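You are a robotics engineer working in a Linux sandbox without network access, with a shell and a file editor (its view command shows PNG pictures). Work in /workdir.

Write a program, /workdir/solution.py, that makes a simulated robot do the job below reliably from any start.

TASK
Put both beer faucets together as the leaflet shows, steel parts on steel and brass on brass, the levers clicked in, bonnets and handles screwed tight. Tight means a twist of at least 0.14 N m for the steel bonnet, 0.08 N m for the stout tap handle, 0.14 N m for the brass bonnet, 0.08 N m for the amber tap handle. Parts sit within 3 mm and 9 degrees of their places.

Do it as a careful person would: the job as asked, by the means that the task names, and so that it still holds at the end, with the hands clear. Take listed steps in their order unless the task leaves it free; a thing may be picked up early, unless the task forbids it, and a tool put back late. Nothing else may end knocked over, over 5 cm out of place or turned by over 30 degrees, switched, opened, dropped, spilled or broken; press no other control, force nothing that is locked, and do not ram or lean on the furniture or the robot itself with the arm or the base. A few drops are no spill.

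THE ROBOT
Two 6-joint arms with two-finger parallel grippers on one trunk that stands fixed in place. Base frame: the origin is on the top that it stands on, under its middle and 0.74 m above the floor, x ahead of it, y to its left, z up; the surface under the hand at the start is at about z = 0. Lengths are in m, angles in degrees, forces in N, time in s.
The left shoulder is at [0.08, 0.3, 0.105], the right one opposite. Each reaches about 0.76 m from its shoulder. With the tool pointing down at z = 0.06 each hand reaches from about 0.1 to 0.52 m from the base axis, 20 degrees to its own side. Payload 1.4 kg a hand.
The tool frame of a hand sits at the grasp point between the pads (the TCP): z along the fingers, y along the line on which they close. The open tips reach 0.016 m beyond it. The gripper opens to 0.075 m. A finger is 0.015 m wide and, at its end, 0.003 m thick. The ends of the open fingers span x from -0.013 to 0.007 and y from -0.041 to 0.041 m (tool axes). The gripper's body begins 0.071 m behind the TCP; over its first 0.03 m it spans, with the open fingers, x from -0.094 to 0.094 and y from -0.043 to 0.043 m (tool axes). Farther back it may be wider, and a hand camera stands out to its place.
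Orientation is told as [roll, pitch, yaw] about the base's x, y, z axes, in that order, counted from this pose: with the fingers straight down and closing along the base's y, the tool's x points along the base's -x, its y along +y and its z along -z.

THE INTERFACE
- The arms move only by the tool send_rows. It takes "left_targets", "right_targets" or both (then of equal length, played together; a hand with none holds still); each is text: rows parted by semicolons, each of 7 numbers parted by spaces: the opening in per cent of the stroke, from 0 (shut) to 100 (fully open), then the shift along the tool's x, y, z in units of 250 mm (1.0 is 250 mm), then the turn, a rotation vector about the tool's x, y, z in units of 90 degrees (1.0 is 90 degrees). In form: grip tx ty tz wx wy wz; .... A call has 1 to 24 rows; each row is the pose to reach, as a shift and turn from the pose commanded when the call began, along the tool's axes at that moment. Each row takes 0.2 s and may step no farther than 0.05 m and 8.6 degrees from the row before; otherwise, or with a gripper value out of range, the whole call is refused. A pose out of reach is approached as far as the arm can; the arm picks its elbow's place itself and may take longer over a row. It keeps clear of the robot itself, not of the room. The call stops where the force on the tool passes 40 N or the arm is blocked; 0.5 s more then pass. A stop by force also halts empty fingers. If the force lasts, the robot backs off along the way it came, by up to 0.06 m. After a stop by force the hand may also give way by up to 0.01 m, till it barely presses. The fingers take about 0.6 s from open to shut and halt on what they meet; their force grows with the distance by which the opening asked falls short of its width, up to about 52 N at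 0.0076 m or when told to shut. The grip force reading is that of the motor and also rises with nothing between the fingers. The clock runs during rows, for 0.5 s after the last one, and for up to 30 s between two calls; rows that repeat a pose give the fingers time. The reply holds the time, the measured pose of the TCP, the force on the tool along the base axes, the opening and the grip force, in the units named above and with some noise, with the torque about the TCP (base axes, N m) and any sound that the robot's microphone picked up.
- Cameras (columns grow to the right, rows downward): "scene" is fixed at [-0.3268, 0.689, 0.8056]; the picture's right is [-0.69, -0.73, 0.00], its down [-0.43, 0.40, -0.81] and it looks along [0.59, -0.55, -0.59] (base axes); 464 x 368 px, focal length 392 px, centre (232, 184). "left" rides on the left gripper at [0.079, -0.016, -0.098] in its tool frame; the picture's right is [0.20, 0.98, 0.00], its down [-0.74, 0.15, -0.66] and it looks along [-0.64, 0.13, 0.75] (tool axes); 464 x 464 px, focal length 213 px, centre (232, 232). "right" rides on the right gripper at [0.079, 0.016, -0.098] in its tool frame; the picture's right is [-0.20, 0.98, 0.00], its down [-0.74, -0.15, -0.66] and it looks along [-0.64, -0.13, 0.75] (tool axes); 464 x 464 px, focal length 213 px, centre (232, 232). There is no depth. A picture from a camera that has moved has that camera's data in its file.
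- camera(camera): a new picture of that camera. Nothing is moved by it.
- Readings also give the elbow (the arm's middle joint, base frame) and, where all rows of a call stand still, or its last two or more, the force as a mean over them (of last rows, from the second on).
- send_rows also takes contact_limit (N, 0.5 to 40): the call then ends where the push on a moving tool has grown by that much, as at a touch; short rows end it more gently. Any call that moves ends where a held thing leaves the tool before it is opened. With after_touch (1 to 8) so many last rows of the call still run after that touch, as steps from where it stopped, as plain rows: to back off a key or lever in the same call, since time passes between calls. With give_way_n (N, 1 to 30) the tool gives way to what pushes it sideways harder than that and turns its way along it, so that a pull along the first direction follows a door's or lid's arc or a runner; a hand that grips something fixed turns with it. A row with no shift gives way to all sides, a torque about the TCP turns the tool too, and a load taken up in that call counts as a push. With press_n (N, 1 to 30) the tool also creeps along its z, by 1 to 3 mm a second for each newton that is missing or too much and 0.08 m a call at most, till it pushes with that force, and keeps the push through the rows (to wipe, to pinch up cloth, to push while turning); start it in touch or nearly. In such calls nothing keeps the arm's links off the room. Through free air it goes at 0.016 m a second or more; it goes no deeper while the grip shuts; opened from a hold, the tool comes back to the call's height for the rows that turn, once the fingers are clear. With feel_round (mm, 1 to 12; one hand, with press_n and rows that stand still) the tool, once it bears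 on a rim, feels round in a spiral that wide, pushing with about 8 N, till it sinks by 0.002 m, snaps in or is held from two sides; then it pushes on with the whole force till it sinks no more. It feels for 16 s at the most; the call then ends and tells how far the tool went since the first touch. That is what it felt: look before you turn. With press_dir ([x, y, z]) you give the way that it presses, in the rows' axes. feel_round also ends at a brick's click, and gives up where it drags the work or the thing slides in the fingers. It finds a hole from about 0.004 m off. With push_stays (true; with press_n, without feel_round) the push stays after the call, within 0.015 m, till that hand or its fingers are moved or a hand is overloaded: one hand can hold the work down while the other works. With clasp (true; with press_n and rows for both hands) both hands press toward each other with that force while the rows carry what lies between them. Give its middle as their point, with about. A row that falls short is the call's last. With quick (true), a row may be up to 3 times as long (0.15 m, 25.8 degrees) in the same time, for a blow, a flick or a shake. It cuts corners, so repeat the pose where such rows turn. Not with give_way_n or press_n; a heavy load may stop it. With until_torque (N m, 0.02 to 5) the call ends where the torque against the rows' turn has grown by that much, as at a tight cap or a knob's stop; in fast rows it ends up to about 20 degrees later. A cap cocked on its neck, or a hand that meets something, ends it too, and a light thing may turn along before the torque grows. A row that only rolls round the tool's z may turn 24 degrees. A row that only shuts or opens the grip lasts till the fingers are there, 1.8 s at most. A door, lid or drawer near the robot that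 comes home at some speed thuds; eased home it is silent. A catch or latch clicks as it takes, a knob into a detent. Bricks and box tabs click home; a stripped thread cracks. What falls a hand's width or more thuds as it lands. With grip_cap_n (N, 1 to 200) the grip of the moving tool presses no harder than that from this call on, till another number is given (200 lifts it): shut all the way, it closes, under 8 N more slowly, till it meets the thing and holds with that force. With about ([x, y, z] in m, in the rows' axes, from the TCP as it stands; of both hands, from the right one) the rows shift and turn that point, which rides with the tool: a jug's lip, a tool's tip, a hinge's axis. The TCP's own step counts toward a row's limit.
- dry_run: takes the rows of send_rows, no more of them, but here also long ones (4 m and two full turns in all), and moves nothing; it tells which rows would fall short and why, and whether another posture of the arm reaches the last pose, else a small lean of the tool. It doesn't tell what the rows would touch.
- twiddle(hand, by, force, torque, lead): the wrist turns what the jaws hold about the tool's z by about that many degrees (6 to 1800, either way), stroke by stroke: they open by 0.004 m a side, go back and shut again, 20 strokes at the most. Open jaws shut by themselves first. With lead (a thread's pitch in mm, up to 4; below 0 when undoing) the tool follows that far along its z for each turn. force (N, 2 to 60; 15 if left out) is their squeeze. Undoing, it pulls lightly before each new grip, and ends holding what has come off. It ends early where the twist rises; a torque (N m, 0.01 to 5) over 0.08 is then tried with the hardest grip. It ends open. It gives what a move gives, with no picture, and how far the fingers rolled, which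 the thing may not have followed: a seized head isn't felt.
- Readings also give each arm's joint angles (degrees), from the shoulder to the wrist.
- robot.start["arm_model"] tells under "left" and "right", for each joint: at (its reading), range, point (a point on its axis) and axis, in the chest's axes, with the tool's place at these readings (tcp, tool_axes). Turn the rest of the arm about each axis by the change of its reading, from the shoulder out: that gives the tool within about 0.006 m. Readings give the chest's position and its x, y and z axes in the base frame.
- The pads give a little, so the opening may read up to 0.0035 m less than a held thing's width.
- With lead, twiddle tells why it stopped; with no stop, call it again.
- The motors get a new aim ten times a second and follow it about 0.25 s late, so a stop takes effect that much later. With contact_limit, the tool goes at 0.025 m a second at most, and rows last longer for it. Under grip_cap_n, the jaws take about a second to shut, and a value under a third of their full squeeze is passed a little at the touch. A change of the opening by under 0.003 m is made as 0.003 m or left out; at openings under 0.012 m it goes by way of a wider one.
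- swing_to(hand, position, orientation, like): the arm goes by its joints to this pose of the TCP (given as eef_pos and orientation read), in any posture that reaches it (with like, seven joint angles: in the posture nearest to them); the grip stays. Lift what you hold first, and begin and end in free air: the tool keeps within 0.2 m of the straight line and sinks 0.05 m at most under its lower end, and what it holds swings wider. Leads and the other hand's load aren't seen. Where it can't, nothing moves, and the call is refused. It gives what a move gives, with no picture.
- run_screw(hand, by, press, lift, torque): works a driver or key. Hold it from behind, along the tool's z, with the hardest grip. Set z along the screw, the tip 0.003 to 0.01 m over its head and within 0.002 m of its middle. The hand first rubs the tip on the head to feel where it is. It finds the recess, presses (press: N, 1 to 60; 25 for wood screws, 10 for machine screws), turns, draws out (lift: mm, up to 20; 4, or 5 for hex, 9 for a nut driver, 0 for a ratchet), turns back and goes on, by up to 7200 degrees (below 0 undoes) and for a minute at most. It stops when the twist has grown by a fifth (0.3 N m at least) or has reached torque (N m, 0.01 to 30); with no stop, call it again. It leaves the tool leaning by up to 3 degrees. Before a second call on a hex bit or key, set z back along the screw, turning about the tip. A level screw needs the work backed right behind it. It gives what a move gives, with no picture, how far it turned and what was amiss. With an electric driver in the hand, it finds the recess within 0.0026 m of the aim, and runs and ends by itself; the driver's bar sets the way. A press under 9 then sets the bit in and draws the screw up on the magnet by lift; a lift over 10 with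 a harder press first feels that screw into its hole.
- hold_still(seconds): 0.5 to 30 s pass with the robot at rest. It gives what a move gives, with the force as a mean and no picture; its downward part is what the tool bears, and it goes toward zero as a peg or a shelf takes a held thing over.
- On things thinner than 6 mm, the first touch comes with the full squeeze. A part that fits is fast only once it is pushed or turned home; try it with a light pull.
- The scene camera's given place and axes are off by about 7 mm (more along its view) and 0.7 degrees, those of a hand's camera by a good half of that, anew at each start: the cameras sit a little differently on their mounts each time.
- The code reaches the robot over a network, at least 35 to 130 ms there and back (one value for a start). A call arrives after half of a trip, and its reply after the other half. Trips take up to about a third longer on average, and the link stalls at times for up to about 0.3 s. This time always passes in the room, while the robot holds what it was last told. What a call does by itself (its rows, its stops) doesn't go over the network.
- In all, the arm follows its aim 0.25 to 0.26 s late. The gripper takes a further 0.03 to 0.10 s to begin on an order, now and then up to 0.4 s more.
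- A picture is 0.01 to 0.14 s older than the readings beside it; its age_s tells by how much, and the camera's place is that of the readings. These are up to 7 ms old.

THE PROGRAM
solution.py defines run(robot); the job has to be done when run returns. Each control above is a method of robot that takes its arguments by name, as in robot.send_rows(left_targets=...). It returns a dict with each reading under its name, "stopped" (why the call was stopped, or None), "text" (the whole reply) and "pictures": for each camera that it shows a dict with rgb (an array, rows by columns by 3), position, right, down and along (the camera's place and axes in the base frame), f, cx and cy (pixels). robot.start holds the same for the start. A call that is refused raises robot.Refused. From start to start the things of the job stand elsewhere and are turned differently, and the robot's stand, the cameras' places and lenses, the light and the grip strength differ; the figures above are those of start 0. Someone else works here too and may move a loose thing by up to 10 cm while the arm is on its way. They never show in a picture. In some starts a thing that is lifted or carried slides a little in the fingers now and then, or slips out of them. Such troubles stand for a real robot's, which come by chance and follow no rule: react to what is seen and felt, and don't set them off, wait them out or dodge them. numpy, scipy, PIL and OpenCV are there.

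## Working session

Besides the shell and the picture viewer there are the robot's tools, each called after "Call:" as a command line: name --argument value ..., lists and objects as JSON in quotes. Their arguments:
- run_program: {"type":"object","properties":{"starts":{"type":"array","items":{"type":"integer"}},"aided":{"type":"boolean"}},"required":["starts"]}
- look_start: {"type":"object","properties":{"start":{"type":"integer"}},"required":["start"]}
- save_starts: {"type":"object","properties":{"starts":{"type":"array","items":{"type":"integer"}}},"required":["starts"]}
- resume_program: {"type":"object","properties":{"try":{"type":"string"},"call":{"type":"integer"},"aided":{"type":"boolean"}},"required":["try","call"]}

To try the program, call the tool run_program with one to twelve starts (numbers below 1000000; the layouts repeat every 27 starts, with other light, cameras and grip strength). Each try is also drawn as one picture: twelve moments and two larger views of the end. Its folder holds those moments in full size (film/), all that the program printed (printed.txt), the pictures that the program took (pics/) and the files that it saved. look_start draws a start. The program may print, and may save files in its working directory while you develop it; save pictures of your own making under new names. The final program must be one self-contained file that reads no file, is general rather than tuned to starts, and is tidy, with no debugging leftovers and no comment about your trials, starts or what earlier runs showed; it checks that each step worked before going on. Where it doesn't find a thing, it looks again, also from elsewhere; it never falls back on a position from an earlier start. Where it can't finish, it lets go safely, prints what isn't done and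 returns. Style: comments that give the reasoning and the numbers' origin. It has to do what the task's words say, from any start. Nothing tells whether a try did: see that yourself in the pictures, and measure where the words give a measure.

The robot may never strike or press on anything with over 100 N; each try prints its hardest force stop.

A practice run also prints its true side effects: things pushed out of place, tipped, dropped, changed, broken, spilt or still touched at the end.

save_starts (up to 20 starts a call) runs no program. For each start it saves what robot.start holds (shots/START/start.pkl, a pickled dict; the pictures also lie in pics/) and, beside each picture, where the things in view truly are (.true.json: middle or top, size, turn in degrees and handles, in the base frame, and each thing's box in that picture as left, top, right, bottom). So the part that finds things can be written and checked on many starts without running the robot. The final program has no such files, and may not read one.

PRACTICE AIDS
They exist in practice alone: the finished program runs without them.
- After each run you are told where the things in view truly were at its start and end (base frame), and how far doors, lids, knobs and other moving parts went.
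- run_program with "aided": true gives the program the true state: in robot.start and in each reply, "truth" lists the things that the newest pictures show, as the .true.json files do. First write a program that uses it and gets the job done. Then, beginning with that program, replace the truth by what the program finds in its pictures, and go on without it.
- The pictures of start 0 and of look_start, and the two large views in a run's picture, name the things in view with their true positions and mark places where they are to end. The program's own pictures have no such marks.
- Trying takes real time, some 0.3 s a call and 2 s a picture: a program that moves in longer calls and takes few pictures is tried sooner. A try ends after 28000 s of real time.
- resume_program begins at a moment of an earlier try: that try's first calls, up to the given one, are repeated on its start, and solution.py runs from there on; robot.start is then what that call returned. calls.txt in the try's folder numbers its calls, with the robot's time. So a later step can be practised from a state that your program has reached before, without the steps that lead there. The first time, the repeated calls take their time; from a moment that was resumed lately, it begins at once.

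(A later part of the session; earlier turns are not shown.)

```bash
cd /workdir; cat src/h_plan.py src/i_hands.py
```

```text
# ======================================================================================
# Holds, and which of them lead from where a part lies to its place on a faucet
# ======================================================================================

TIP_CORNERS = np.array([(5.6, 0, 15.6), (-7, 0, 15.6)]) * MM  # as the table feels them
FACINGS = np.arange(-180, 180, 7.5) * DEG
LIFT = 45 * MM  # from a part on the table up to where the arm may travel


class Hold:
    """How a part sits in the jaws: its foot in the tool frame, and the lean that stands it up."""

    def __init__(self, foot, lean):
        self.foot, self.lean = foot, lean
        self.axis = np.array([-np.sin(lean), 0, -np.cos(lean)])

    @staticmethod
    def from_end(lean, gap):
        """The fingers reach down a part till `gap` above its foot."""
        hold = Hold(np.array([-0.7 + 4 * np.sin(lean), 0, 15.6]) * MM, lean)
        return Hold(hold.foot + (hold.gap() - gap) * hold.axis, lean)

    @staticmethod
    def from_side(lean, height, depth):
        """The fingers cross a part at this height and reach `depth` past its axis."""
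        hold = Hold(TIP_CORNERS.mean(0), lean)
        across = np.sign(lean) * np.array([-np.cos(lean), 0, np.sin(lean)])
        beyond = ((TIP_CORNERS - hold.foot) @ across).max()
        return Hold(hold.foot + (beyond - depth) * across - height * hold.axis, lean)

    def gap(self):
        return ((TIP_CORNERS - self.foot) @ self.axis).min()

    def tool(self, foot, facing, frame=np.eye(3)):
        """The tool's pose with the part's foot there and its axis along the frame's z."""
        axes = frame @ tool_axes(facing, self.lean)
        tcp = foot - axes @ self.foot
        return tcp, np.broadcast_to(axes, tcp.shape + (3,))

    def part_pose(self, arm):
        tcp, axes = arm.pose()
        return tcp + axes @ self.foot, axes @ self.axis

    def balls(self, shape):
        if shape.length < 0.03:
            return np.array([[*(self.foot + shape.length / 2 * self.axis),
                              np.hypot(shape.radius, shape.length / 2) - 1 * MM]])
        heights = np.linspace(3 * MM, shape.length - 4 * MM, 9)
        return np.c_[self.foot + heights[:, None] * self.axis, shape.radius_at(heights)]


class Fitting:
    """How a kind of part goes on. Heights are of its foot, in mm above the neck's rim.

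    top: what it has to clear; mouth: where it catches if it is off centre; end: how far it
    goes in by itself; home: where it belongs. `force` is the grip that carries it.
    """

    def __init__(self, top, mouth, end, home, force):
        self.top, self.mouth, self.end, self.home = np.array([top, mouth, end, home]) * MM
        self.force = force


STEM = 35.4  # the top of a lever that is clicked in
FITTINGS = {SEAT: Fitting(0, 0, -3.1, -25.4, 25), LEVER: Fitting(0, 0, -12.5, -25.4, 40),
            CUP: Fitting(STEM, STEM, -3.1, -7.5, 25), BONNET: Fitting(STEM, STEM - 13, -4, -8, 25),
            COLLAR: Fitting(STEM, STEM, 9.3, 9.3, 25), HANDLE: Fitting(STEM, STEM, 27.7, 23.3, 40)}
RING_GAP = 3.1 * MM  # a ring stands out this far under the fingertips


class Faucet:
    def __init__(self, metal, beer, rim):
        self.metal, self.beer, self.rim = metal, beer, rim

    def at(self, height):
        return self.rim + np.multiply.outer(height, UP)


class Pick:
    """A way to take a part: by this arm with this hold, from this side of it."""

    def __init__(self, arm, hold, spin, width, opening, merit):
        self.arm, self.hold, self.spin, self.merit = arm, hold, spin, merit
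        self.width, self.opening = width, opening

    def tool(self, part):
        return self.hold.tool(part.foot, self.spin, part_frame(part.axis))


def part_frame(axis):
    """Axes with z along a part; where it lies, x points down."""
    if axis[2] > 0.7:
        return from_rotvec(np.cross(UP, axis))
    down = unit(axis * axis[2] - UP)
    return np.stack([down, np.cross(axis, down), axis], 1)


def holds_for(part):
    """Holds that the table allows, each with its spins, the part's width there and a merit.

    The camera on one side and the gripper's body on the other let the tool lean from -28 to
    38 degrees over the table.
    """
    shape = part.shape
    if part.axis[2] > 0.7:
        # At the necks the wrist's range asks for some 22 degrees.
        return [(Hold.from_end(lean * DEG, RING_GAP), FACINGS, 2 * shape.radius, -abs(lean - 22) / 80)
                for lean in (22, 29, 36, 12, 0, -12, -22)]
    # A lever by its stem, a handle near its middle: lower down, the fingers would meet the faucet.
    height, depth = {LEVER: (38 * MM, 3.8 * MM), HANDLE: (55 * MM, 7.5 * MM)}.get(
        shape, (shape.length / 2, 4 * MM))
    heights = height + np.array([0, 8, -8, 16, -16])[:1 + 2 * part.is_rod + 2 * (shape is HANDLE)] * MM
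    spins = np.array([0, -8, 8, -16, 16]) * DEG
    return [(Hold.from_side(lean * DEG, at, depth), spins + np.pi * (lean < 0),
             2 * shape.radius_at(at), -abs(abs(lean) - 64) / 200 - abs(at - height) / (80 * MM))
            for lean in (64, 72, 81, 90, 102, 115, -64, -77, -90, -102, -115) for at in heights]


class Planner:
    def __init__(self, scene):
        self.scene, self.room = scene, scene.room
        self.spurned = {side: np.zeros((0, 6)) for side in scene.arms}  # postures that failed

    def spurn(self, arm, tcp, axes):
        self.spurned[arm.side] = np.r_[self.spurned[arm.side], [arm.motors_for(tcp, axes)]]

    def comfort(self, arm, tcps, axes, opening, ignore=()):
        """How well (up to 1; under 0: not at all) the arm can take each row of tool poses."""
        motors = arm.motors_for(tcps, axes)
        merit = np.minimum((joint_room(motors) - 2.5 * DEG) / (12 * DEG), 1).min(-1)
        for posture in self.spurned[arm.side]:
            merit[(abs(motors - posture).max(-1) < 9 * DEG).any(-1)] = -1
        usable = merit > 0
        gaps = self.room.clearance(arm, motors[usable].reshape(-1, 6), opening, NO_LOAD, ignore, True)
        gaps = gaps.reshape(-1, motors.shape[-2]).min(-1)
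        # Near the ends of the wrist's sway, small moves of the tool take large ones of the joints.
        sway = abs(motors[usable, :, 4] - np.pi / 2).max(-1)
        merit[usable] = np.minimum(merit[usable], gaps / (6 * MM)) * (1 - (sway / 1.6)**2)
        return merit

    def at_faucet(self, arm, hold, faucet, heights, opening, ignore=()):
        """The comfort of each of FACINGS, with the held part's foot at these heights."""
        tcps, axes = hold.tool(faucet.at(np.array(heights)), FACINGS[:, None])
        return self.comfort(arm, tcps, axes, opening, ignore)

    def ways_on(self, arm, hold, part, faucet, width):
        fitting = FITTINGS[part.shape]
        heights = fitting.top + 15 * MM, fitting.end + 4 * MM
        return self.at_faucet(arm, hold, faucet, heights, width + 8 * MM, [part.name])

    def picks(self, part, arms, faucet=None, ignore=(), known=None):
        """Ways to take a part, best first; with a faucet, only those that bring it there."""
        picks, known = [], {} if known is None else known
        for hold, spins, width, merit in holds_for(part):
            tcps, axes = hold.tool(part.foot, spins[:, None], part_frame(part.axis))
            tcps = tcps + np.array([[0], [LIFT / 3], [LIFT]]) * UP
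            for arm in arms:
                key = arm.side, hold.lean, *hold.foot
                if faucet and key not in known:
                    known[key] = self.ways_on(arm, hold, part, faucet, width).max()
                onward = known[key] if faucet and hold.lean > 0 else -1 if faucet else 1
                for slack in (13 * MM, 7 * MM) if onward > 0 else ():
                    comfort = self.comfort(arm, tcps, np.broadcast_to(axes, tcps.shape + (3,)),
                                           width + slack, [part.name, *ignore])
                    worth = (np.sqrt(np.maximum(comfort, 0) * onward) + merit - 0.25 * (slack < 0.01)
                             - (part.axis[2] < 0.7) * abs(np.sin(spins)))
                    picks += [Pick(arm, hold, spins[k], width, width + slack, worth[k])
                              for k in np.flatnonzero(comfort > 0)]
        return sorted(picks, key=lambda pick: -pick.merit)

    def resting_places(self, part, pick, faucet):
        """Poses on the bare mat, best first, that a held part can be brought to.

        With a faucet, only those from which it can then be taken straight there.
        """
        arm, room, known = pick.arm, self.room, {}
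        spots = TABLE_SPOTS[::7]
        free = room.distance(spots, [part.name], 0.1) - part.is_rod * part.shape.length / 2
        away = level_distance(spots, arm_foot(arm.side))
        merit = (np.minimum(free, 0.06) - 0.3 * abs(away - 0.24)
                 - 0.05 * level_distance(spots, part.middle()))
        usable = (free > 0.025) & (spots[:, 0] > 0.08) & (abs(spots[:, 1]) < 0.42)
        ghost = copy.copy(part)
        for spot in spots[usable][np.argsort(-merit[usable])][:40]:
            outward = azimuth(spot - arm_foot(arm.side))
            for yaw in outward + np.array([0, 30, -30, 60, -60, 90, -90, 120, -120]) * DEG:
                ghost.foot, ghost.axis = resting_pose(part, spot, yaw)
                spin = yaw if ghost.axis[2] > 0.7 else np.pi * (pick.hold.lean < 0)
                tcp, axes = pick.hold.tool(ghost.foot, spin, part_frame(ghost.axis))
                if (self.comfort(arm, tcp + np.array([[[0], [LIFT]]]) * UP, np.array([[axes] * 2]),
                                 pick.opening, [part.name])[0] > 0.25
                        and (not faucet or any(onward.merit > 0.4 for onward in self.picks(
                            ghost, self.scene.arms.values(), faucet, known=known)[:1]))):
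                    yield ghost.foot, ghost.axis, spin


def resting_pose(part, spot, yaw):
    """Foot and axis of a part that rests on the mat, a rod with its top toward `yaw`."""
    if part.axis[2] > 0.7:
        return spot * [1, 1, 0], UP
    # A lever rests on its ball and its top end, a handle on its ferrule and its belly.
    slope, height = {LEVER: (-4.2 * DEG, 8.8 * MM), HANDLE: (3 * DEG, 9 * MM)}.get(
        part.shape, (0, part.shape.radius))
    axis = heading(yaw) * np.cos(slope) + UP * np.sin(slope)
    return spot * [1, 1, 0] + height * UP - part.shape.length / 2 * heading(yaw), axis


# ======================================================================================
# Taking parts and putting them down
# ======================================================================================

class Lost(Trouble):
    """A part isn't where it was thought to be, or something unknown lies beside it."""

    def __init__(self, message, place):
        super().__init__(message)
        self.place = place


def grips(arm, width):
    """Whether the shut jaws are as wide as the part; the pads give by up to 3.5 mm."""
    return -3.7 * MM < arm.width - width < 2.5 * MM


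class Hands:
    def __init__(self, scene):
        self.scene, self.room, self.arms = scene, scene.room, scene.arms
        self.planner = Planner(scene)
        self.arm = self.part = self.hold = self.width = None  # of the part in hand

    def approach(self, arm, tcp, axes, way_back, opening=None):
        """Goes to a pose short of this one, and tells whether the robot would go on to it."""
        self.room.park(self.arms[-arm.side])
        try:
            self.room.travel(arm, arm.motors_for(tcp + way_back, axes), opening)
            if arm.balks_at([arm.motors_for(tcp, axes)]) is None:
                return True
        except Trouble as trouble:
            log(trouble)
        self.planner.spurn(arm, tcp, axes)
        return False

    def take(self, part, arm, faucet):
        """Picks a part up after a close look; with a faucet, in a way that suits it."""
        scene = self.scene
        self.room.park(self.arms[-arm.side])
        views = scene.close_views(arm, part)
        if views and not scene.refit(part, views, either_way=True):
            raise Lost(f"the {part.name} isn't where it lay", part.middle())
        for _ in range(6):
            pick = next(iter(self.planner.picks(part, [arm], faucet)), None)
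            if pick is None:
                return None
            if self.approach(arm, *pick.tool(part), LIFT * UP, pick.opening):
                break
        else:
            return None
        views.append(scene.look(arm))
        if not scene.refit(part, views):
            raise Lost(f"the {part.name} was moved", part.middle())
        self.reach_down(part, pick, views)
        arm.shut(FITTINGS[part.shape].force)
        if not grips(arm, pick.width):
            missed = Lost(f"the jaws missed the {part.name} ({arm.width / MM:.1f} mm)", part.middle())
            self.back_off(arm, pick.opening, LIFT * UP)
            raise missed
        tcp, axes = arm.pose()
        # The jaws centre a round part between them, and turn it square to themselves.
        axis = axes.T @ part.axis
        hold = Hold(axes.T @ (part.foot - tcp) * [1, 0, 1], np.arctan2(-axis[0], -axis[2]))
        self.arm, self.part, self.hold, self.width = arm, part, hold, arm.width
        arm.load = hold.balls(part.shape)
        scene.put(part, None)
        arm.shift(LIFT * UP)
        self.check_hold()
        return pick

    def reach_down(self, part, pick, views):
        """Brings the open jaws round a part. The table, where it is felt, corrects its height."""
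        arm = pick.arm
        tcp, axes = pick.tool(part)
        tips = (TIP_CORNERS @ axes.T)[:, 2].min() - abs(axes[2, 1]) * pick.opening / 2
        above = tcp[2] + tips - part.lowest()
        arm.glide(tcp + (part.shape.radius + 6 * MM) * UP, axes, 6 * MM)
        arm.settle(tcp + (part.shape.radius + 6 * MM) * UP, axes, TIP_CORNERS.mean(0), 1.5 * MM)
        under = [tcp + TIP_CORNERS @ axes.T + side * pick.opening / 2 * axes[:, 1] for side in (-1, 1)]
        if part.lowest() < 3.5 * MM and self.room.distance(np.array(under), [part.name]).min() > 5 * MM:
            arm.glide(tcp - (above + 4.5 * MM) * UP, axes, 2.5 * MM)
            now, now_axes = arm.pose()
            felt = now[2] + (TIP_CORNERS @ now_axes.T)[:, 2].min() - abs(axes[2, 1]) * pick.opening / 2
            log(f"felt {felt / MM:.1f} seen {part.lowest() / MM:.1f}")
            if felt > part.lowest() + 4.5 * MM:
                self.back_off(arm, pick.opening, LIFT * UP)
                raise Lost(f"something is in the way beside the {part.name}", part.middle())
            self.scene.put(part, part.foot + (felt - part.lowest()) * UP, part.axis)
            if not part.is_rod:
                self.scene.refit(part, views, (3, 2, 1.5), 0.1 * MM)
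            tcp, axes = pick.tool(part)
        arm.glide(tcp, axes, 2.5 * MM)
        arm.settle(tcp, axes, TIP_CORNERS.mean(0), 0.7 * MM)

    def back_off(self, arm, opening, way):
        """Opens the jaws and draws them away, as far as the arm reaches."""
        arm.relax()
        arm.open(opening)
        tcp, axes = arm.pose()
        ends = tcp + np.linspace(1, 0.1, 10)[:, None] * way
        reachable = joint_room(arm.motors_for(ends, np.array([axes] * 10))) > 2 * DEG
        if reachable.any():
            arm.glide(ends[reachable.argmax()], axes, 6 * MM)

    def forget(self):
        self.arm.load = NO_LOAD
        self.arm = self.part = self.hold = None

    def check_grip(self):
        if self.arm.width < self.width - 3 * MM:
            lost = Lost(f"the {self.part.name} slipped out", self.hold.part_pose(self.arm)[0])
            self.forget()
            raise lost

    def check_hold(self):
        """Looks how the part sits in the jaws: it may have slid or turned."""
        arm, part = self.arm, self.part
        self.check_grip()
        view = self.scene.look(arm)
        view.blocked[:] = 0
        tcp, axes = arm.pose()
        foot, axis, contrasts = part.fit([view], *self.hold.part_pose(arm), [1 * MM, 0.3 * MM, 1 * MM],
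                                         [0, (4 if part.is_rod else 1.5) * DEG, 0], (6, 4, 3, 2, 1.5), axes)
        axis = axes.T @ axis
        hold = Hold(axes.T @ (foot - tcp) * [1, 0, 1], np.arctan2(-axis[0], -axis[2]))
        log("hold", (hold.foot - self.hold.foot) / MM, f"{(hold.lean - self.hold.lean) / DEG:.1f}", contrasts)
        hook("hold", self, view, hold)
        if contrasts[0] > FOUND:
            self.hold = hold
            arm.load = hold.balls(part.shape)

    def set_aside(self, part, pick, faucet):
        """Puts the part in hand on the bare mat, where it is easier to take."""
        arm, hold = self.arm, self.hold
        pick.hold = hold
        part.foot, part.axis = hold.part_pose(arm)
        part.axis = unit(part.axis)
        for foot, axis, spin in self.planner.resting_places(part, pick, faucet):
            tcp, axes = hold.tool(foot, spin, part_frame(axis))
            if self.approach(arm, tcp, axes, LIFT * UP):
                break
        else:
            part.foot = None
            raise Trouble(f"there is no room to put the {part.name} down")
        part.foot = None
        self.check_grip()
        arm.glide(tcp + 6 * MM * UP, axes, 6 * MM)
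        arm.glide(tcp - 2 * MM * UP, axes, 2 * MM)
        self.scene.put(part, hold.part_pose(arm)[0] * [1, 1, 0] + foot[2] * UP, axis)
        self.forget()
        self.back_off(arm, pick.opening, LIFT * UP)

    def fetch(self, part, faucet):
        """Ends with the part in hand, held so that it can be brought to the faucet."""
        for _ in range(5):
            onward = faucet
            picks = self.planner.picks(part, self.arms.values(), faucet)
            if not picks or picks[0].merit < 0.15:
                aside = self.planner.picks(part, self.arms.values())
                if aside and (not picks or aside[0].merit > picks[0].merit + 0.25):
                    picks, onward = aside, None
            if not picks:
                raise Trouble(f"no hand can get at the {part.name}")
            log(part.name, picks[0].arm.name, f"lean {picks[0].hold.lean / DEG:.0f} merit {picks[0].merit:.2f}",
                "" if onward else "aside")
            pick = self.take(part, picks[0].arm, onward)
            if pick and onward:
                return
            if pick:
                self.set_aside(part, pick, faucet)
        raise Trouble(f"the {part.name} can't be taken in a way that suits its faucet")
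```

```bash
cd /workdir; cat src/f_find.py src/g_scene.py
```

```text
# ======================================================================================
# Finding things. Colours are judged against the green mat in the same picture, which
# takes out each camera's exposure and colour cast.
# ======================================================================================

GREY_FROM_MAT = np.array([0.2, 0.12])  # log red/green and blue/green of anything colourless
PAINTS = ("grey", "white", "black", "brass", "red", "blue")


def ramp(x, zero, one):
    return np.clip((x - zero) / (one - zero), 0, 1)


def paint(view, mat):
    """Gives the view a share of each paint for each pixel; returns the mat's log colour."""
    logs = np.log(cv2.GaussianBlur(view.rgb, (0, 0), 0.5) + 8)
    light, tint = logs[..., 1], logs[..., ::2] - logs[..., 1:2]
    pixels = np.stack(np.meshgrid(*[np.arange(4.0, side, 6) for side in light.shape[::-1]]), -1)
    on_table = level_distance(view.on_level(pixels, 0), STAND_GUESS) < 0.5
    colours = sample(np.dstack([light, tint]), pixels[on_table & view.shows(pixels)])
    if mat is None:
        colours = colours[(colours[:, 1] < -0.07) & (colours[:, 2] < -0.05)]
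    else:
        colours = colours[np.linalg.norm(colours[:, 1:] - mat[1:], axis=1) < 0.07]
    if len(colours) > 150:
        mat = np.median(colours, 0)
    elif mat is None:
        raise Trouble("the mat isn't in view")
    light, tint = light - mat[0], tint - mat[1:]
    red, blue = tint[..., 0], tint[..., 1]
    # The ramps run from the mat's and grey's scatter to the lower quartile of each material.
    paints = {"brass": ramp(-blue, 0.08, 0.5), "blue": ramp(blue - red, 0.1, 0.65),
              "red": ramp(red, 0.35, 0.8) * ramp(blue, -0.4, -0.25)}
    paints["grey"] = (ramp(tint @ GREY_FROM_MAT / (GREY_FROM_MAT @ GREY_FROM_MAT), 0.1, 0.9)
                      * ramp(sum(paints.values()), 0.5, 0))
    paints["white"] = paints["grey"] * ramp(light, -0.1, 0.2)
    paints["black"] = paints["grey"] * ramp(light, -0.05, -0.7)
    view.paints = np.dstack([255 * paints[name] for name in PAINTS]).astype(np.uint8)
    return mat


class Part:
    """A thing to be fitted. `foot` and `axis` tell where it lies, as far as that is known."""

    def __init__(self, name, shape, paints, mirrors=False):
        self.name, self.shape, self.mirrors = name, shape, mirrors
        self.paints = [PAINTS.index(name) for name in paints]
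        self.is_rod = shape.length > 0.03
        self.foot = self.axis = None
        self.faucet = None  # once it is on one

    def lowest(self):
        """The height of the part's lowest point."""
        heights, radii = self.shape.profile.T
        slant = np.hypot(*self.axis[:2])
        return (self.foot[2] + heights * self.axis[2] - radii * slant).min()

    def middle(self):
        return self.foot + self.shape.length / 2 * self.axis

    def solids(self):
        ends = {LEVER: (0, 6.5, 21, 60.8), HANDLE: (0, 15, 45, 75, 104)}.get(self.shape)
        ends = np.array(ends) * MM if ends else (0, self.shape.length)
        return [Solid.rod(self.foot + low * self.axis, self.foot + high * self.axis,
                          self.shape.radius_at(np.linspace(low, high, 9)).max())
                for low, high in zip(ends, ends[1:])]

    def share(self, paints):
        return np.minimum(paints[..., self.paints].sum(-1, dtype=np.float32) / 255, 1)

    def outline(self, view, foot, axes):
        eye = (view.place - foot) @ axes
        spacing = 1.5 * np.linalg.norm(eye) / view.f
        edges = (self.shape.horizon(eye, axes[2], spacing) if self.mirrors
                 else self.shape.edges(eye, spacing))
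        return Edges(edges.points, edges.tangents, edges.outward, -1)

    def fit(self, views, foot, axis, shifts, turns, reaches, frame=np.eye(3)):
        """Refines a pose. Gives it with the contrast (0 to 1) along its outline in each view.

        `shifts` and `turns` are the pose's spreads along and about the axes of `frame`.
        """
        views = [view.showing(100 * self.share(view.paints)) for view in views]
        pivot = self.shape.length / 2 * UP
        middle, start = foot + pivot[2] * axis, axes_about(axis)

        def pose(x):
            axes = from_rotvec(frame @ x[3:6]) @ start
            return middle + frame @ x[:3] - axes @ pivot, axes

        def placed(edges, x):
            # Blur swells or shrinks an outline all round; x[6] takes that up.
            return Edges(edges.points + x[6] * edges.outward, edges.tangents, edges.outward,
                         edges.polarity).moved(*pose(x))

        def model(x):
            return [(view, None, placed(edges, x),
                     lambda y, view=view, edges=edges: view.pixels(placed(edges, y).points))
                    for view in views for edges in [self.outline(view, *pose(x))]]

        spread = np.r_[np.ones(3) * shifts, np.ones(3) * turns + 1e-5, 0.15 * MM]
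        x = fit_edges(model, spread, reaches).x
        contrasts = []
        for view, _, edges, _ in model(x):
            pixels, normals = edges.in_picture(view)
            seen = view.shows(pixels)
            inner, outer = (sample(view.rgb, (pixels + off * normals)[seen]) for off in (-1.2, 1.8))
            contrasts.append((inner - outer).mean() / 100 if seen.mean() > 0.3 else np.nan)
        return pose(x)[0], pose(x)[1][:, 2], np.array(contrasts)


def make_parts():
    """The twelve parts, the larger of each colour first."""
    return [Part("amber handle", HANDLE, ("red", "brass")), Part("stout handle", HANDLE, ("black",)),
            Part("brass bonnet", BONNET, ("brass",)), Part("brass lever", LEVER, ("brass",)),
            Part("brass collar", COLLAR, ("brass",)),
            Part("first cup", CUP, ("blue",)), Part("second cup", CUP, ("blue",)),
            Part("steel bonnet", BONNET, ("grey",), True), Part("steel lever", LEVER, ("grey",), True),
            Part("first seat", SEAT, ("grey",)), Part("second seat", SEAT, ("grey",)),
            Part("steel collar", COLLAR, ("grey",), True)]


class Map:
    """Paints on level planes, averaged over views. What lies in a plane adds up sharply."""

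    CELL = 1.3 * MM
    CORNER, SIZE = np.array([-0.07, -0.54]), (831, 531)  # rows run along x, columns along y

    def __init__(self, views):
        self.views, self.levels = views, {}
        rows, columns = np.indices(self.SIZE[::-1])
        self.points = np.dstack([self.CORNER + self.CELL * np.dstack([rows, columns]), 0 * rows])

    def level(self, z):
        """The mean paints (0 to 255) in this plane, and how well each cell was seen."""
        if z not in self.levels:
            total = np.zeros(self.SIZE[::-1] + (len(PAINTS) + 1,), np.float32)
            for view in self.views:
                pixels = np.indices(view.blocked.shape)[::-1].transpose(1, 2, 0)
                steep = np.maximum(-view.rays(pixels)[..., 2], 0)
                # Steep rays smear tall things least; near ones show most detail.
                weight = steep**7 * (0.25 / view.place[2])**3 * view.shows(pixels)
                layers = np.dstack([view.paints * weight[..., None], weight]).astype(np.float32)
                to_plane = np.c_[[0, self.CELL, 0], [self.CELL, 0, 0],
                                 np.r_[self.CORNER, z] - view.place]
                camera = np.c_[view.f * np.eye(3, 2), np.r_[view.centre, 1]] @ view.axes.T
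                for first in (0, 4):
                    total[..., first:first + 4] += cv2.warpPerspective(
                        layers[..., first:first + 4], camera @ to_plane, self.SIZE,
                        flags=cv2.INTER_LINEAR | cv2.WARP_INVERSE_MAP)
            self.levels[z] = total[..., :-1] / np.maximum(total[..., -1:], 0.01), total[..., -1]
        return self.levels[z]

    def cells(self, points):
        return (points[:, 1::-1] - self.CORNER[::-1]) / self.CELL

    def footprint(self, solids, margin):
        mask = np.zeros(self.SIZE[::-1], np.uint8)
        for solid in solids:
            cells = self.cells(solid.hull(margin))
            cv2.fillConvexPoly(mask, cv2.convexHull((4 * cells).astype(np.int32)), 1, shift=2)
        return mask > 0

    def match(self, image, depth, reach, yaws, count):
        """The best places and yaws for a footprint in an image of shares.

        depth(x, y) tells how far a point lies within the footprint. A match is filled inside
        and empty in a band around; cells that are NaN count as undecided.
        """
        undecided = np.isnan(image).astype(np.float32)
        image = np.nan_to_num(image, nan=0.35).astype(np.float32)
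        side = int(reach / self.CELL) + 5
        x, y = self.CELL * (np.indices((2 * side + 1,) * 2) - side)
        best, best_yaw = np.full(image.shape, -1.0), np.zeros(image.shape)
        for yaw in yaws:
            inside = depth(x * np.cos(yaw) + y * np.sin(yaw), y * np.cos(yaw) - x * np.sin(yaw))
            core, band = inside > 0, (inside < -2 * MM) & (inside > -6 * MM)
            score = cv2.filter2D(image, -1, core / core.sum() - 0.7 * band / band.sum())
            score[cv2.filter2D(undecided, -1, core / core.sum()) > 0.7] = 0
            best_yaw[score > best] = yaw
            best = np.maximum(best, score)
        found = []
        for _ in range(count):
            cell = np.unravel_index(best.argmax(), best.shape)
            found.append((best[cell], self.points[cell], best_yaw[cell]))
            best[level_distance(self.points, self.points[cell]) < max(reach, 12 * MM)] = -1
        return found

    def best_views(self, point, count):
        """Near views of the point, from directions as different as may be."""
        views = [view for view in self.views if view.shows(view.pixels(point), 10)
                 and (point - view.place) @ view.axes[:, 2] > 0]
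        ways = np.array([view.place - point for view in views]).reshape(-1, 3)
        merit, chosen = np.sqrt(abs(unit(ways)[:, 2])) / np.linalg.norm(ways, axis=1), []
        for _ in range(min(count, len(views))):
            chosen.append(merit.argmax())
            merit *= np.minimum(np.linalg.norm(unit(ways) - unit(ways[chosen[-1]]), axis=1), 0.5)**0.3
        return [views[k] for k in chosen]


BOARD_HALF = np.array([60, 35, 5]) * MM


def find_boards(map_, known):
    """Solids for each drying board: its slab, its socket and its peg."""
    paints, _ = map_.level(10 * MM)
    white = paints[..., PAINTS.index("white")] / 255
    white[map_.footprint(known, 0)] = 0
    boards = []
    for score, middle, yaw in map_.match(
            white, lambda x, y: np.minimum(BOARD_HALF[0] - abs(x), BOARD_HALF[1] - abs(y)),
            0.07, np.arange(0, 180, 2) * DEG, 2):
        if score > 0.45:
            # The socket's shaded bore tells that end from the peg's.
            ends = [middle + 30 * MM * heading(yaw + flip) for flip in (0, np.pi)]
            socket, peg = sorted(ends, key=lambda end: white[
                level_distance(map_.points, end) < 13 * MM].mean())
            boards.append([Solid(middle + BOARD_HALF * UP, BOARD_HALF, turn(2, yaw)),
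                           Solid.rod(socket, socket + 27 * MM * UP, 14 * MM),
                           Solid.rod(peg, peg + 27 * MM * UP, 6 * MM)])
    return boards


def find_cards(map_):
    """The footprints of the leaflet and the card, which stand at the table's far side."""
    paints, seen = map_.level(2 * MM)
    taken = ((paints[..., [0, 3, 4, 5]].sum(-1) > 150) & (seen > 0.01)).astype(np.uint8)
    taken = cv2.morphologyEx(taken, cv2.MORPH_CLOSE, np.ones((3, 3)))
    taken = cv2.morphologyEx(taken, cv2.MORPH_OPEN,
                             cv2.getStructuringElement(cv2.MORPH_ELLIPSE, (27, 27)))
    count, labels = cv2.connectedComponents(taken)
    cards = []
    for label in range(1, count):
        points = map_.points[labels == label]
        if points[:, 0].max() < 0.58:  # a board or the stand: cards run on past the map's edge
            continue
        hull = points[cv2.convexHull(points[:, :2].astype(np.float32), returnPoints=False)[:, 0]]
        sides = np.roll(hull, -1, 0) - hull
        # Going round the hull anticlockwise, its front runs toward -y.
        front = (-sides[:, 1] - abs(sides[:, 0])).argmax()
        axes = turn(2, azimuth(sides[front]) + np.pi / 2)
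        local = (points - hull[front]) @ axes
        across = local[local[:, 0] < 0.04, 1]
        low, high = across.min() - 0.01, across.max() + 0.01
        low, high = (low, high + 0.3) if hull[front, 1] > 0 else (low - 0.3, high)
        cards.append(Solid.box((0, low, 0), (0.3, high, 2 * MM)).moved(hull[front], axes))
    return cards


def card_solid(footprint):
    """The room that a card takes: 0.3 m high, and leaning back by more than 15 degrees."""
    depth, width, _ = footprint.half
    return Solid.box((0, -width, -0.1), (0.3, width, 0.31)).moved(
        footprint.middle - depth * footprint.axes[:, 0], footprint.axes @ turn(1, 15 * DEG))


def find_part(map_, part, known, background):
    """The best pose for this part outside the known solids, led by its contrast.

    `background` names, by paint, the solids that have that paint themselves.
    """
    shape, guesses = part.shape, []
    alike = map_.footprint(background.get(PAINTS[part.paints[0]], []), 1.5 * MM)
    heights = {HANDLE: (13, 22), LEVER: (9, 17)}.get(shape, [shape.length / MM])
    for z in np.array(heights).round() * MM:
        paints, seen = map_.level(z)
        image = part.share(paints)
        image[(seen < 0.01) | alike | map_.footprint(known, 1.5 * MM)] = np.nan
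        if part.is_rod:
            def depth(x, y):
                return np.minimum(shape.radius_at(x + shape.length / 2) - abs(y) - 0.8 * MM,
                                  shape.length / 2 - abs(x))
            found = map_.match(image, depth, shape.length / 2, np.arange(0, 360, 6) * DEG, 3)
            guesses += [(score, middle + (z - 2 * MM) * UP - shape.length / 2 * axis, axis)
                        for score, middle, yaw in found for axis in (heading(yaw), -heading(yaw))]
        else:
            def depth(x, y):
                off = np.hypot(x, y)
                return np.where(off < 5 * MM, -1 * MM, shape.radius - off)
            found = map_.match(image, depth, shape.radius, [0], 5)
            guesses += [(score, middle, UP) for score, middle, _ in found]
    best = (0.0, None, None)
    enough = max(0.12, 0.4 * max(guess[0] for guess in guesses))
    for score, foot, axis in guesses:
        views = map_.best_views(foot + shape.length / 2 * axis, 6)
        if score > enough and views:
            spread = (4 * MM, 6 * DEG) if part.is_rod else ([2 * MM, 2 * MM, 0.5 * MM], 0)
            foot, axis, contrasts = part.fit(views, foot, axis, *spread, (4, 3, 3, 2, 1.5))
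            spine = foot + np.linspace(0, shape.length, 9)[:, None] * axis
            if all(solid.distance(spine[4]) > 0 for solid in known):
                # An outline that a fixture of the same paint could lend it counts half.
                lent = sample(alike.astype(np.float32), map_.cells(spine)).mean()
                contrast = np.median(np.nan_to_num(contrasts)) * (1 - lent**2 / 2)
                best = max(best, (contrast, foot, axis), key=lambda pose: pose[0])
    return best


# ======================================================================================
# The scene: looking at the table, and keeping track of what lies where
# ======================================================================================

BALL = unit(np.array([way for way in np.ndindex(3, 3, 3) if way != (1, 1, 1)]) - 1.0)
# Everything within the arms' working reach, up to the cards.
TABLE_SPOTS = np.stack(np.meshgrid(np.arange(-0.01, 0.535, 0.015), np.arange(-0.465, 0.47, 0.015),
                                   [0.005]), -1).reshape(-1, 3)
TABLE_EDGE = Solid.box((-0.2, -0.7, 0), (-0.035, 0.7, 0.03))
FOUND = 0.27  # contrast along an outline: parts show 0.35 to 0.9, chance fits stay under 0.2


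class Scene:
    def __init__(self, robot):
        self.robot = robot
        self.arms = {side: Arm(robot, side) for side in (1, -1)}
        self.room = Room(self.arms)
        self.calibration = Calibration(self.arms)
        self.parts = make_parts()
        self.mats = {1: None, -1: None}
        self.cards, self.boards = [], []
        # Until they are seen, the stand and the cards get all the room that they might take.
        self.room.solids["stand"] = [Solid.box((0.13, -0.21, 0), (0.42, 0.21, 0.135))]
        self.room.solids["cards"] = [Solid.box((0.45, -0.7, 0), (0.8, 0.7, 0.3))]

    def put(self, part, foot, axis=UP):
        """Records where a part is; a foot of None says that this isn't known."""
        part.foot, part.axis = foot, axis
        self.room.solids[part.name] = [] if foot is None else part.solids()

    def loose_parts(self):
        return [part for part in self.parts if part.faucet is None and part.foot is not None]

    def snapshot(self, arm):
        view = arm.look()
        view.postures = {side: (other.motors.copy(), other.width) for side, other in self.arms.items()}
        return view

    def prepare(self, view):
        """Masks what hides the table in a view, and sorts its colours."""
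        self.arms[view.side].repose(view)
        fixed = self.room.solids["robot"] + self.room.solids["stand"]
        bodies = [hull for solid in fixed for hull in [solid.hull(1.5 * MM)]
                  if hull[:, 2].max() > LITTER]
        for side, (motors, width) in view.postures.items():
            places, radii = self.room.balls(self.arms[side], motors, width, NO_LOAD)
            keep = np.arange(len(radii)) < 8 if side == view.side else radii > 3 * MM
            bodies += list(places[keep, None] + 1.1 * radii[keep, None, None] * BALL)
        view.blocked |= view.silhouette(bodies)
        self.mats[view.side] = paint(view, self.mats[view.side])
        return view

    def look(self, arm):
        return self.prepare(self.snapshot(arm))

    def calibrate(self):
        """Has each hand camera view the stand from a dozen unlike postures. Gives the views."""
        room, calibration, views = self.room, self.calibration, []
        for arm in self.arms.values():
            calibration.measure_mount(arm, [arm.posed(self.robot.start["pictures"][arm.name])])
            arm.follow([arm.motors_for(np.array([0.33, 0.3 * arm.side, 0.15]), tool_axes(0, 10 * DEG))])
        for arm in self.arms.values():
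            own, good = [], 0
            for _ in range(24):
                if good == 0:
                    postures, eyes = room.viewpoints(arm, np.array([0.3, 0, 0.1]), (0.28, 0.33),
                                                     (25 * DEG, 55 * DEG), margin=0.03)
                    merit = -abs(postures - arm.motors).max(1) - 5 * (eyes[:, 2] < 0.28)
                else:
                    middle = stand_frame(calibration.stand)[0] + 0.07 * UP
                    postures, eyes = room.viewpoints(arm, middle, (0.17, 0.30), (10 * DEG, 60 * DEG))
                    merit = -0.25 * abs(postures - arm.motors).max(1)
                if own:
                    # The first steps are small, so that the model so far still finds the edges.
                    used = np.array([view.motors for view in own])
                    novelty = np.linalg.norm(postures[:, None] - used, axis=-1).min(1)
                    merit += np.minimum(novelty, 0.5 if good < 3 else np.inf) * (1 if good else 3)
                if not room.visit(arm, postures, merit):
                    continue
                own.append(self.snapshot(arm))
                reaches = (10, 7, 5, 3, 2, 1.5) if good < 4 else (4, 3, 2, 1.5)
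                if calibration.sight(own[-1], good == 0, reaches):
                    good += 1
                    if good in (3, 12):
                        calibration.measure_mount(arm, own)
                    calibration.solve()
                    room.solids["stand"] = [solid.moved(*stand_frame(calibration.stand))
                                            for solid in stand_solids()]
                if good == 12:
                    break
            if good < 7:
                raise Trouble(f"the {arm.name} camera can't make out the faucet stand")
            views += own
            room.place_robot()
            room.park(arm)
        return [self.prepare(view) for view in views]

    def survey(self, spots, views=()):
        """Adds views till each spot was seen from two sides, as far as the arms can manage."""
        room, views = self.room, list(views)
        others = [name for name in room.solids if name not in ("robot", "stand")]
        spots = spots[room.distance(spots, others) > 12 * MM]
        tries = np.zeros(len(spots))

        def ways_from(view):
            way = view.place - spots
            distance = np.linalg.norm(way, axis=1)
            good = (view.shows(view.pixels(spots), 8) & (distance < 0.36)
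                    & (way[:, 2] > 0.55 * distance) & (way @ view.axes[:, 2] < -0.02))
            return np.where(good[:, None], unit(way), np.nan)

        ways = [np.full(spots.shape, np.nan)] + [ways_from(view) for view in views]
        for arm in self.arms.values():
            for _ in range(25):
                count = np.isfinite(ways).all(-1).sum(0)
                mean = np.nansum(ways, 0) / np.maximum(count, 1)[:, None]
                spread = np.sqrt(np.nansum((ways - mean)**2, (0, 2)))
                need = 0.5 * (count == 0) + 0.5 * ramp(spread, 0.35, 0)
                need *= (need > 0.15) & (tries < 2) & (spots[:, 1] * arm.side > -0.03)
                if not need.any():
                    break
                needy = np.flatnonzero(need)
                nearness = np.exp(-(level_distance(spots[needy, None], spots[needy]) / 0.09)**2)
                k = needy[(nearness @ need[needy]).argmax()]
                tries[level_distance(spots, spots[k]) < 0.025] += 1
                room.park(self.arms[-arm.side])
                if self.view_from_afar(arm, spots[k], [way[k] for way in ways], others):
                    views.append(self.look(arm))
                    ways.append(ways_from(views[-1]))
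        return views

    def view_from_afar(self, arm, spot, earlier_ways, ignore):
        postures, eyes = self.room.viewpoints(arm, spot, (0.2, 0.3), (0, 45 * DEG), 8000)
        clear = self.room.in_sight(arm, postures, eyes, spot, ignore)
        postures, ways = postures[clear], unit(eyes[clear] - spot)
        novelty = np.linalg.norm(ways[:, None] - np.nan_to_num(earlier_ways, nan=9), axis=-1).min(1)
        return self.room.visit(arm, postures, np.minimum(novelty, 0.6) - 0.3 * np.arccos(ways[:, 2])
                               - 0.1 * abs(postures - arm.motors).max(1))

    def take_stock(self, views):
        """Finds the cards, the boards and all parts that aren't on a faucet."""
        map_ = Map(views)
        self.cards = find_cards(map_) or self.cards
        if self.cards:
            self.room.solids["cards"] = [card_solid(card) for card in self.cards]
        self.boards = sum(find_boards(map_, self.fixtures() + self.cards), [])
        self.room.solids["boards"] = self.boards
        for part in self.loose_parts():
            self.put(part, None)
        self.find_missing(map_)

    def fixtures(self):
        return self.room.solids["stand"] + [solid for solid in self.room.solids["robot"]
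                                            if solid.hull()[:, 2].min() < 0.01]

    def find_missing(self, map_):
        background = {"black": self.fixtures(), "grey": self.fixtures() + self.boards}
        for part in self.parts:
            if part.foot is None and part.faucet is None:
                known = self.cards + [TABLE_EDGE] + [solid for other in self.loose_parts()
                                                     for solid in other.solids()]
                contrast, foot, axis = find_part(map_, part, known, background)
                if contrast > FOUND:
                    self.put(part, foot, axis)

    def look_round(self, middle):
        """Finds anew what lies round a place, after a part wasn't there or one was in the way."""
        # A part may have been moved by 0.1 m, and reaches up to 0.05 m from its middle.
        views = self.survey(TABLE_SPOTS[level_distance(TABLE_SPOTS, middle) < 0.15])
        for part in self.loose_parts():
            if level_distance(part.middle(), middle) < 0.11:
                self.put(part, None)
        self.find_missing(Map(views))

    def close_views(self, arm, part):
        """Two near pictures of a part from directions well apart."""
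        middle, views = part.middle(), []
        nearest = 0.09 + part.is_rod * part.shape.length / 3
        for extra in (0.05, 0.05, 0.15, 0.15):
            postures, eyes = self.room.viewpoints(arm, middle, (nearest, nearest + extra),
                                                  (15 * DEG, 50 * DEG), 20000, 12 * MM)
            clear = self.room.in_sight(arm, postures, eyes, middle + 4 * MM * UP, [part.name])
            postures, eyes = postures[clear], eyes[clear]
            merit = -np.linalg.norm(eyes - middle, axis=1) - 0.02 * abs(postures - arm.motors).max(1)
            for view in views:
                merit += 0.1 * np.linalg.norm(unit(eyes - middle) - unit(view.place - middle), axis=1)
            if self.room.visit(arm, postures, merit):
                views.append(self.look(arm))
            if len(views) == 2:
                break
        return views

    def refit(self, part, views, reaches=(12, 8, 5, 3, 2, 1.5), sink=2 * MM, either_way=False):
        """Refines a part's pose; tells whether the last view, and most others, still show it."""
        spread = [5 * MM, 5 * MM, sink], 5 * DEG * part.is_rod
        guesses = [(part.foot, part.axis)]
        if either_way and part.is_rod:
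            guesses.append((part.foot + part.shape.length * part.axis, -part.axis))
        foot, axis, contrasts = max((part.fit(views, *guess, *spread, reaches) for guess in guesses),
                                    key=lambda fit: np.nansum(fit[2]))
        seen = contrasts[np.isfinite(contrasts)]
        if not len(seen) or min(seen[-1], np.median(seen)) < 0.75 * FOUND:
            return False
        self.put(part, foot, axis)
        return True
```

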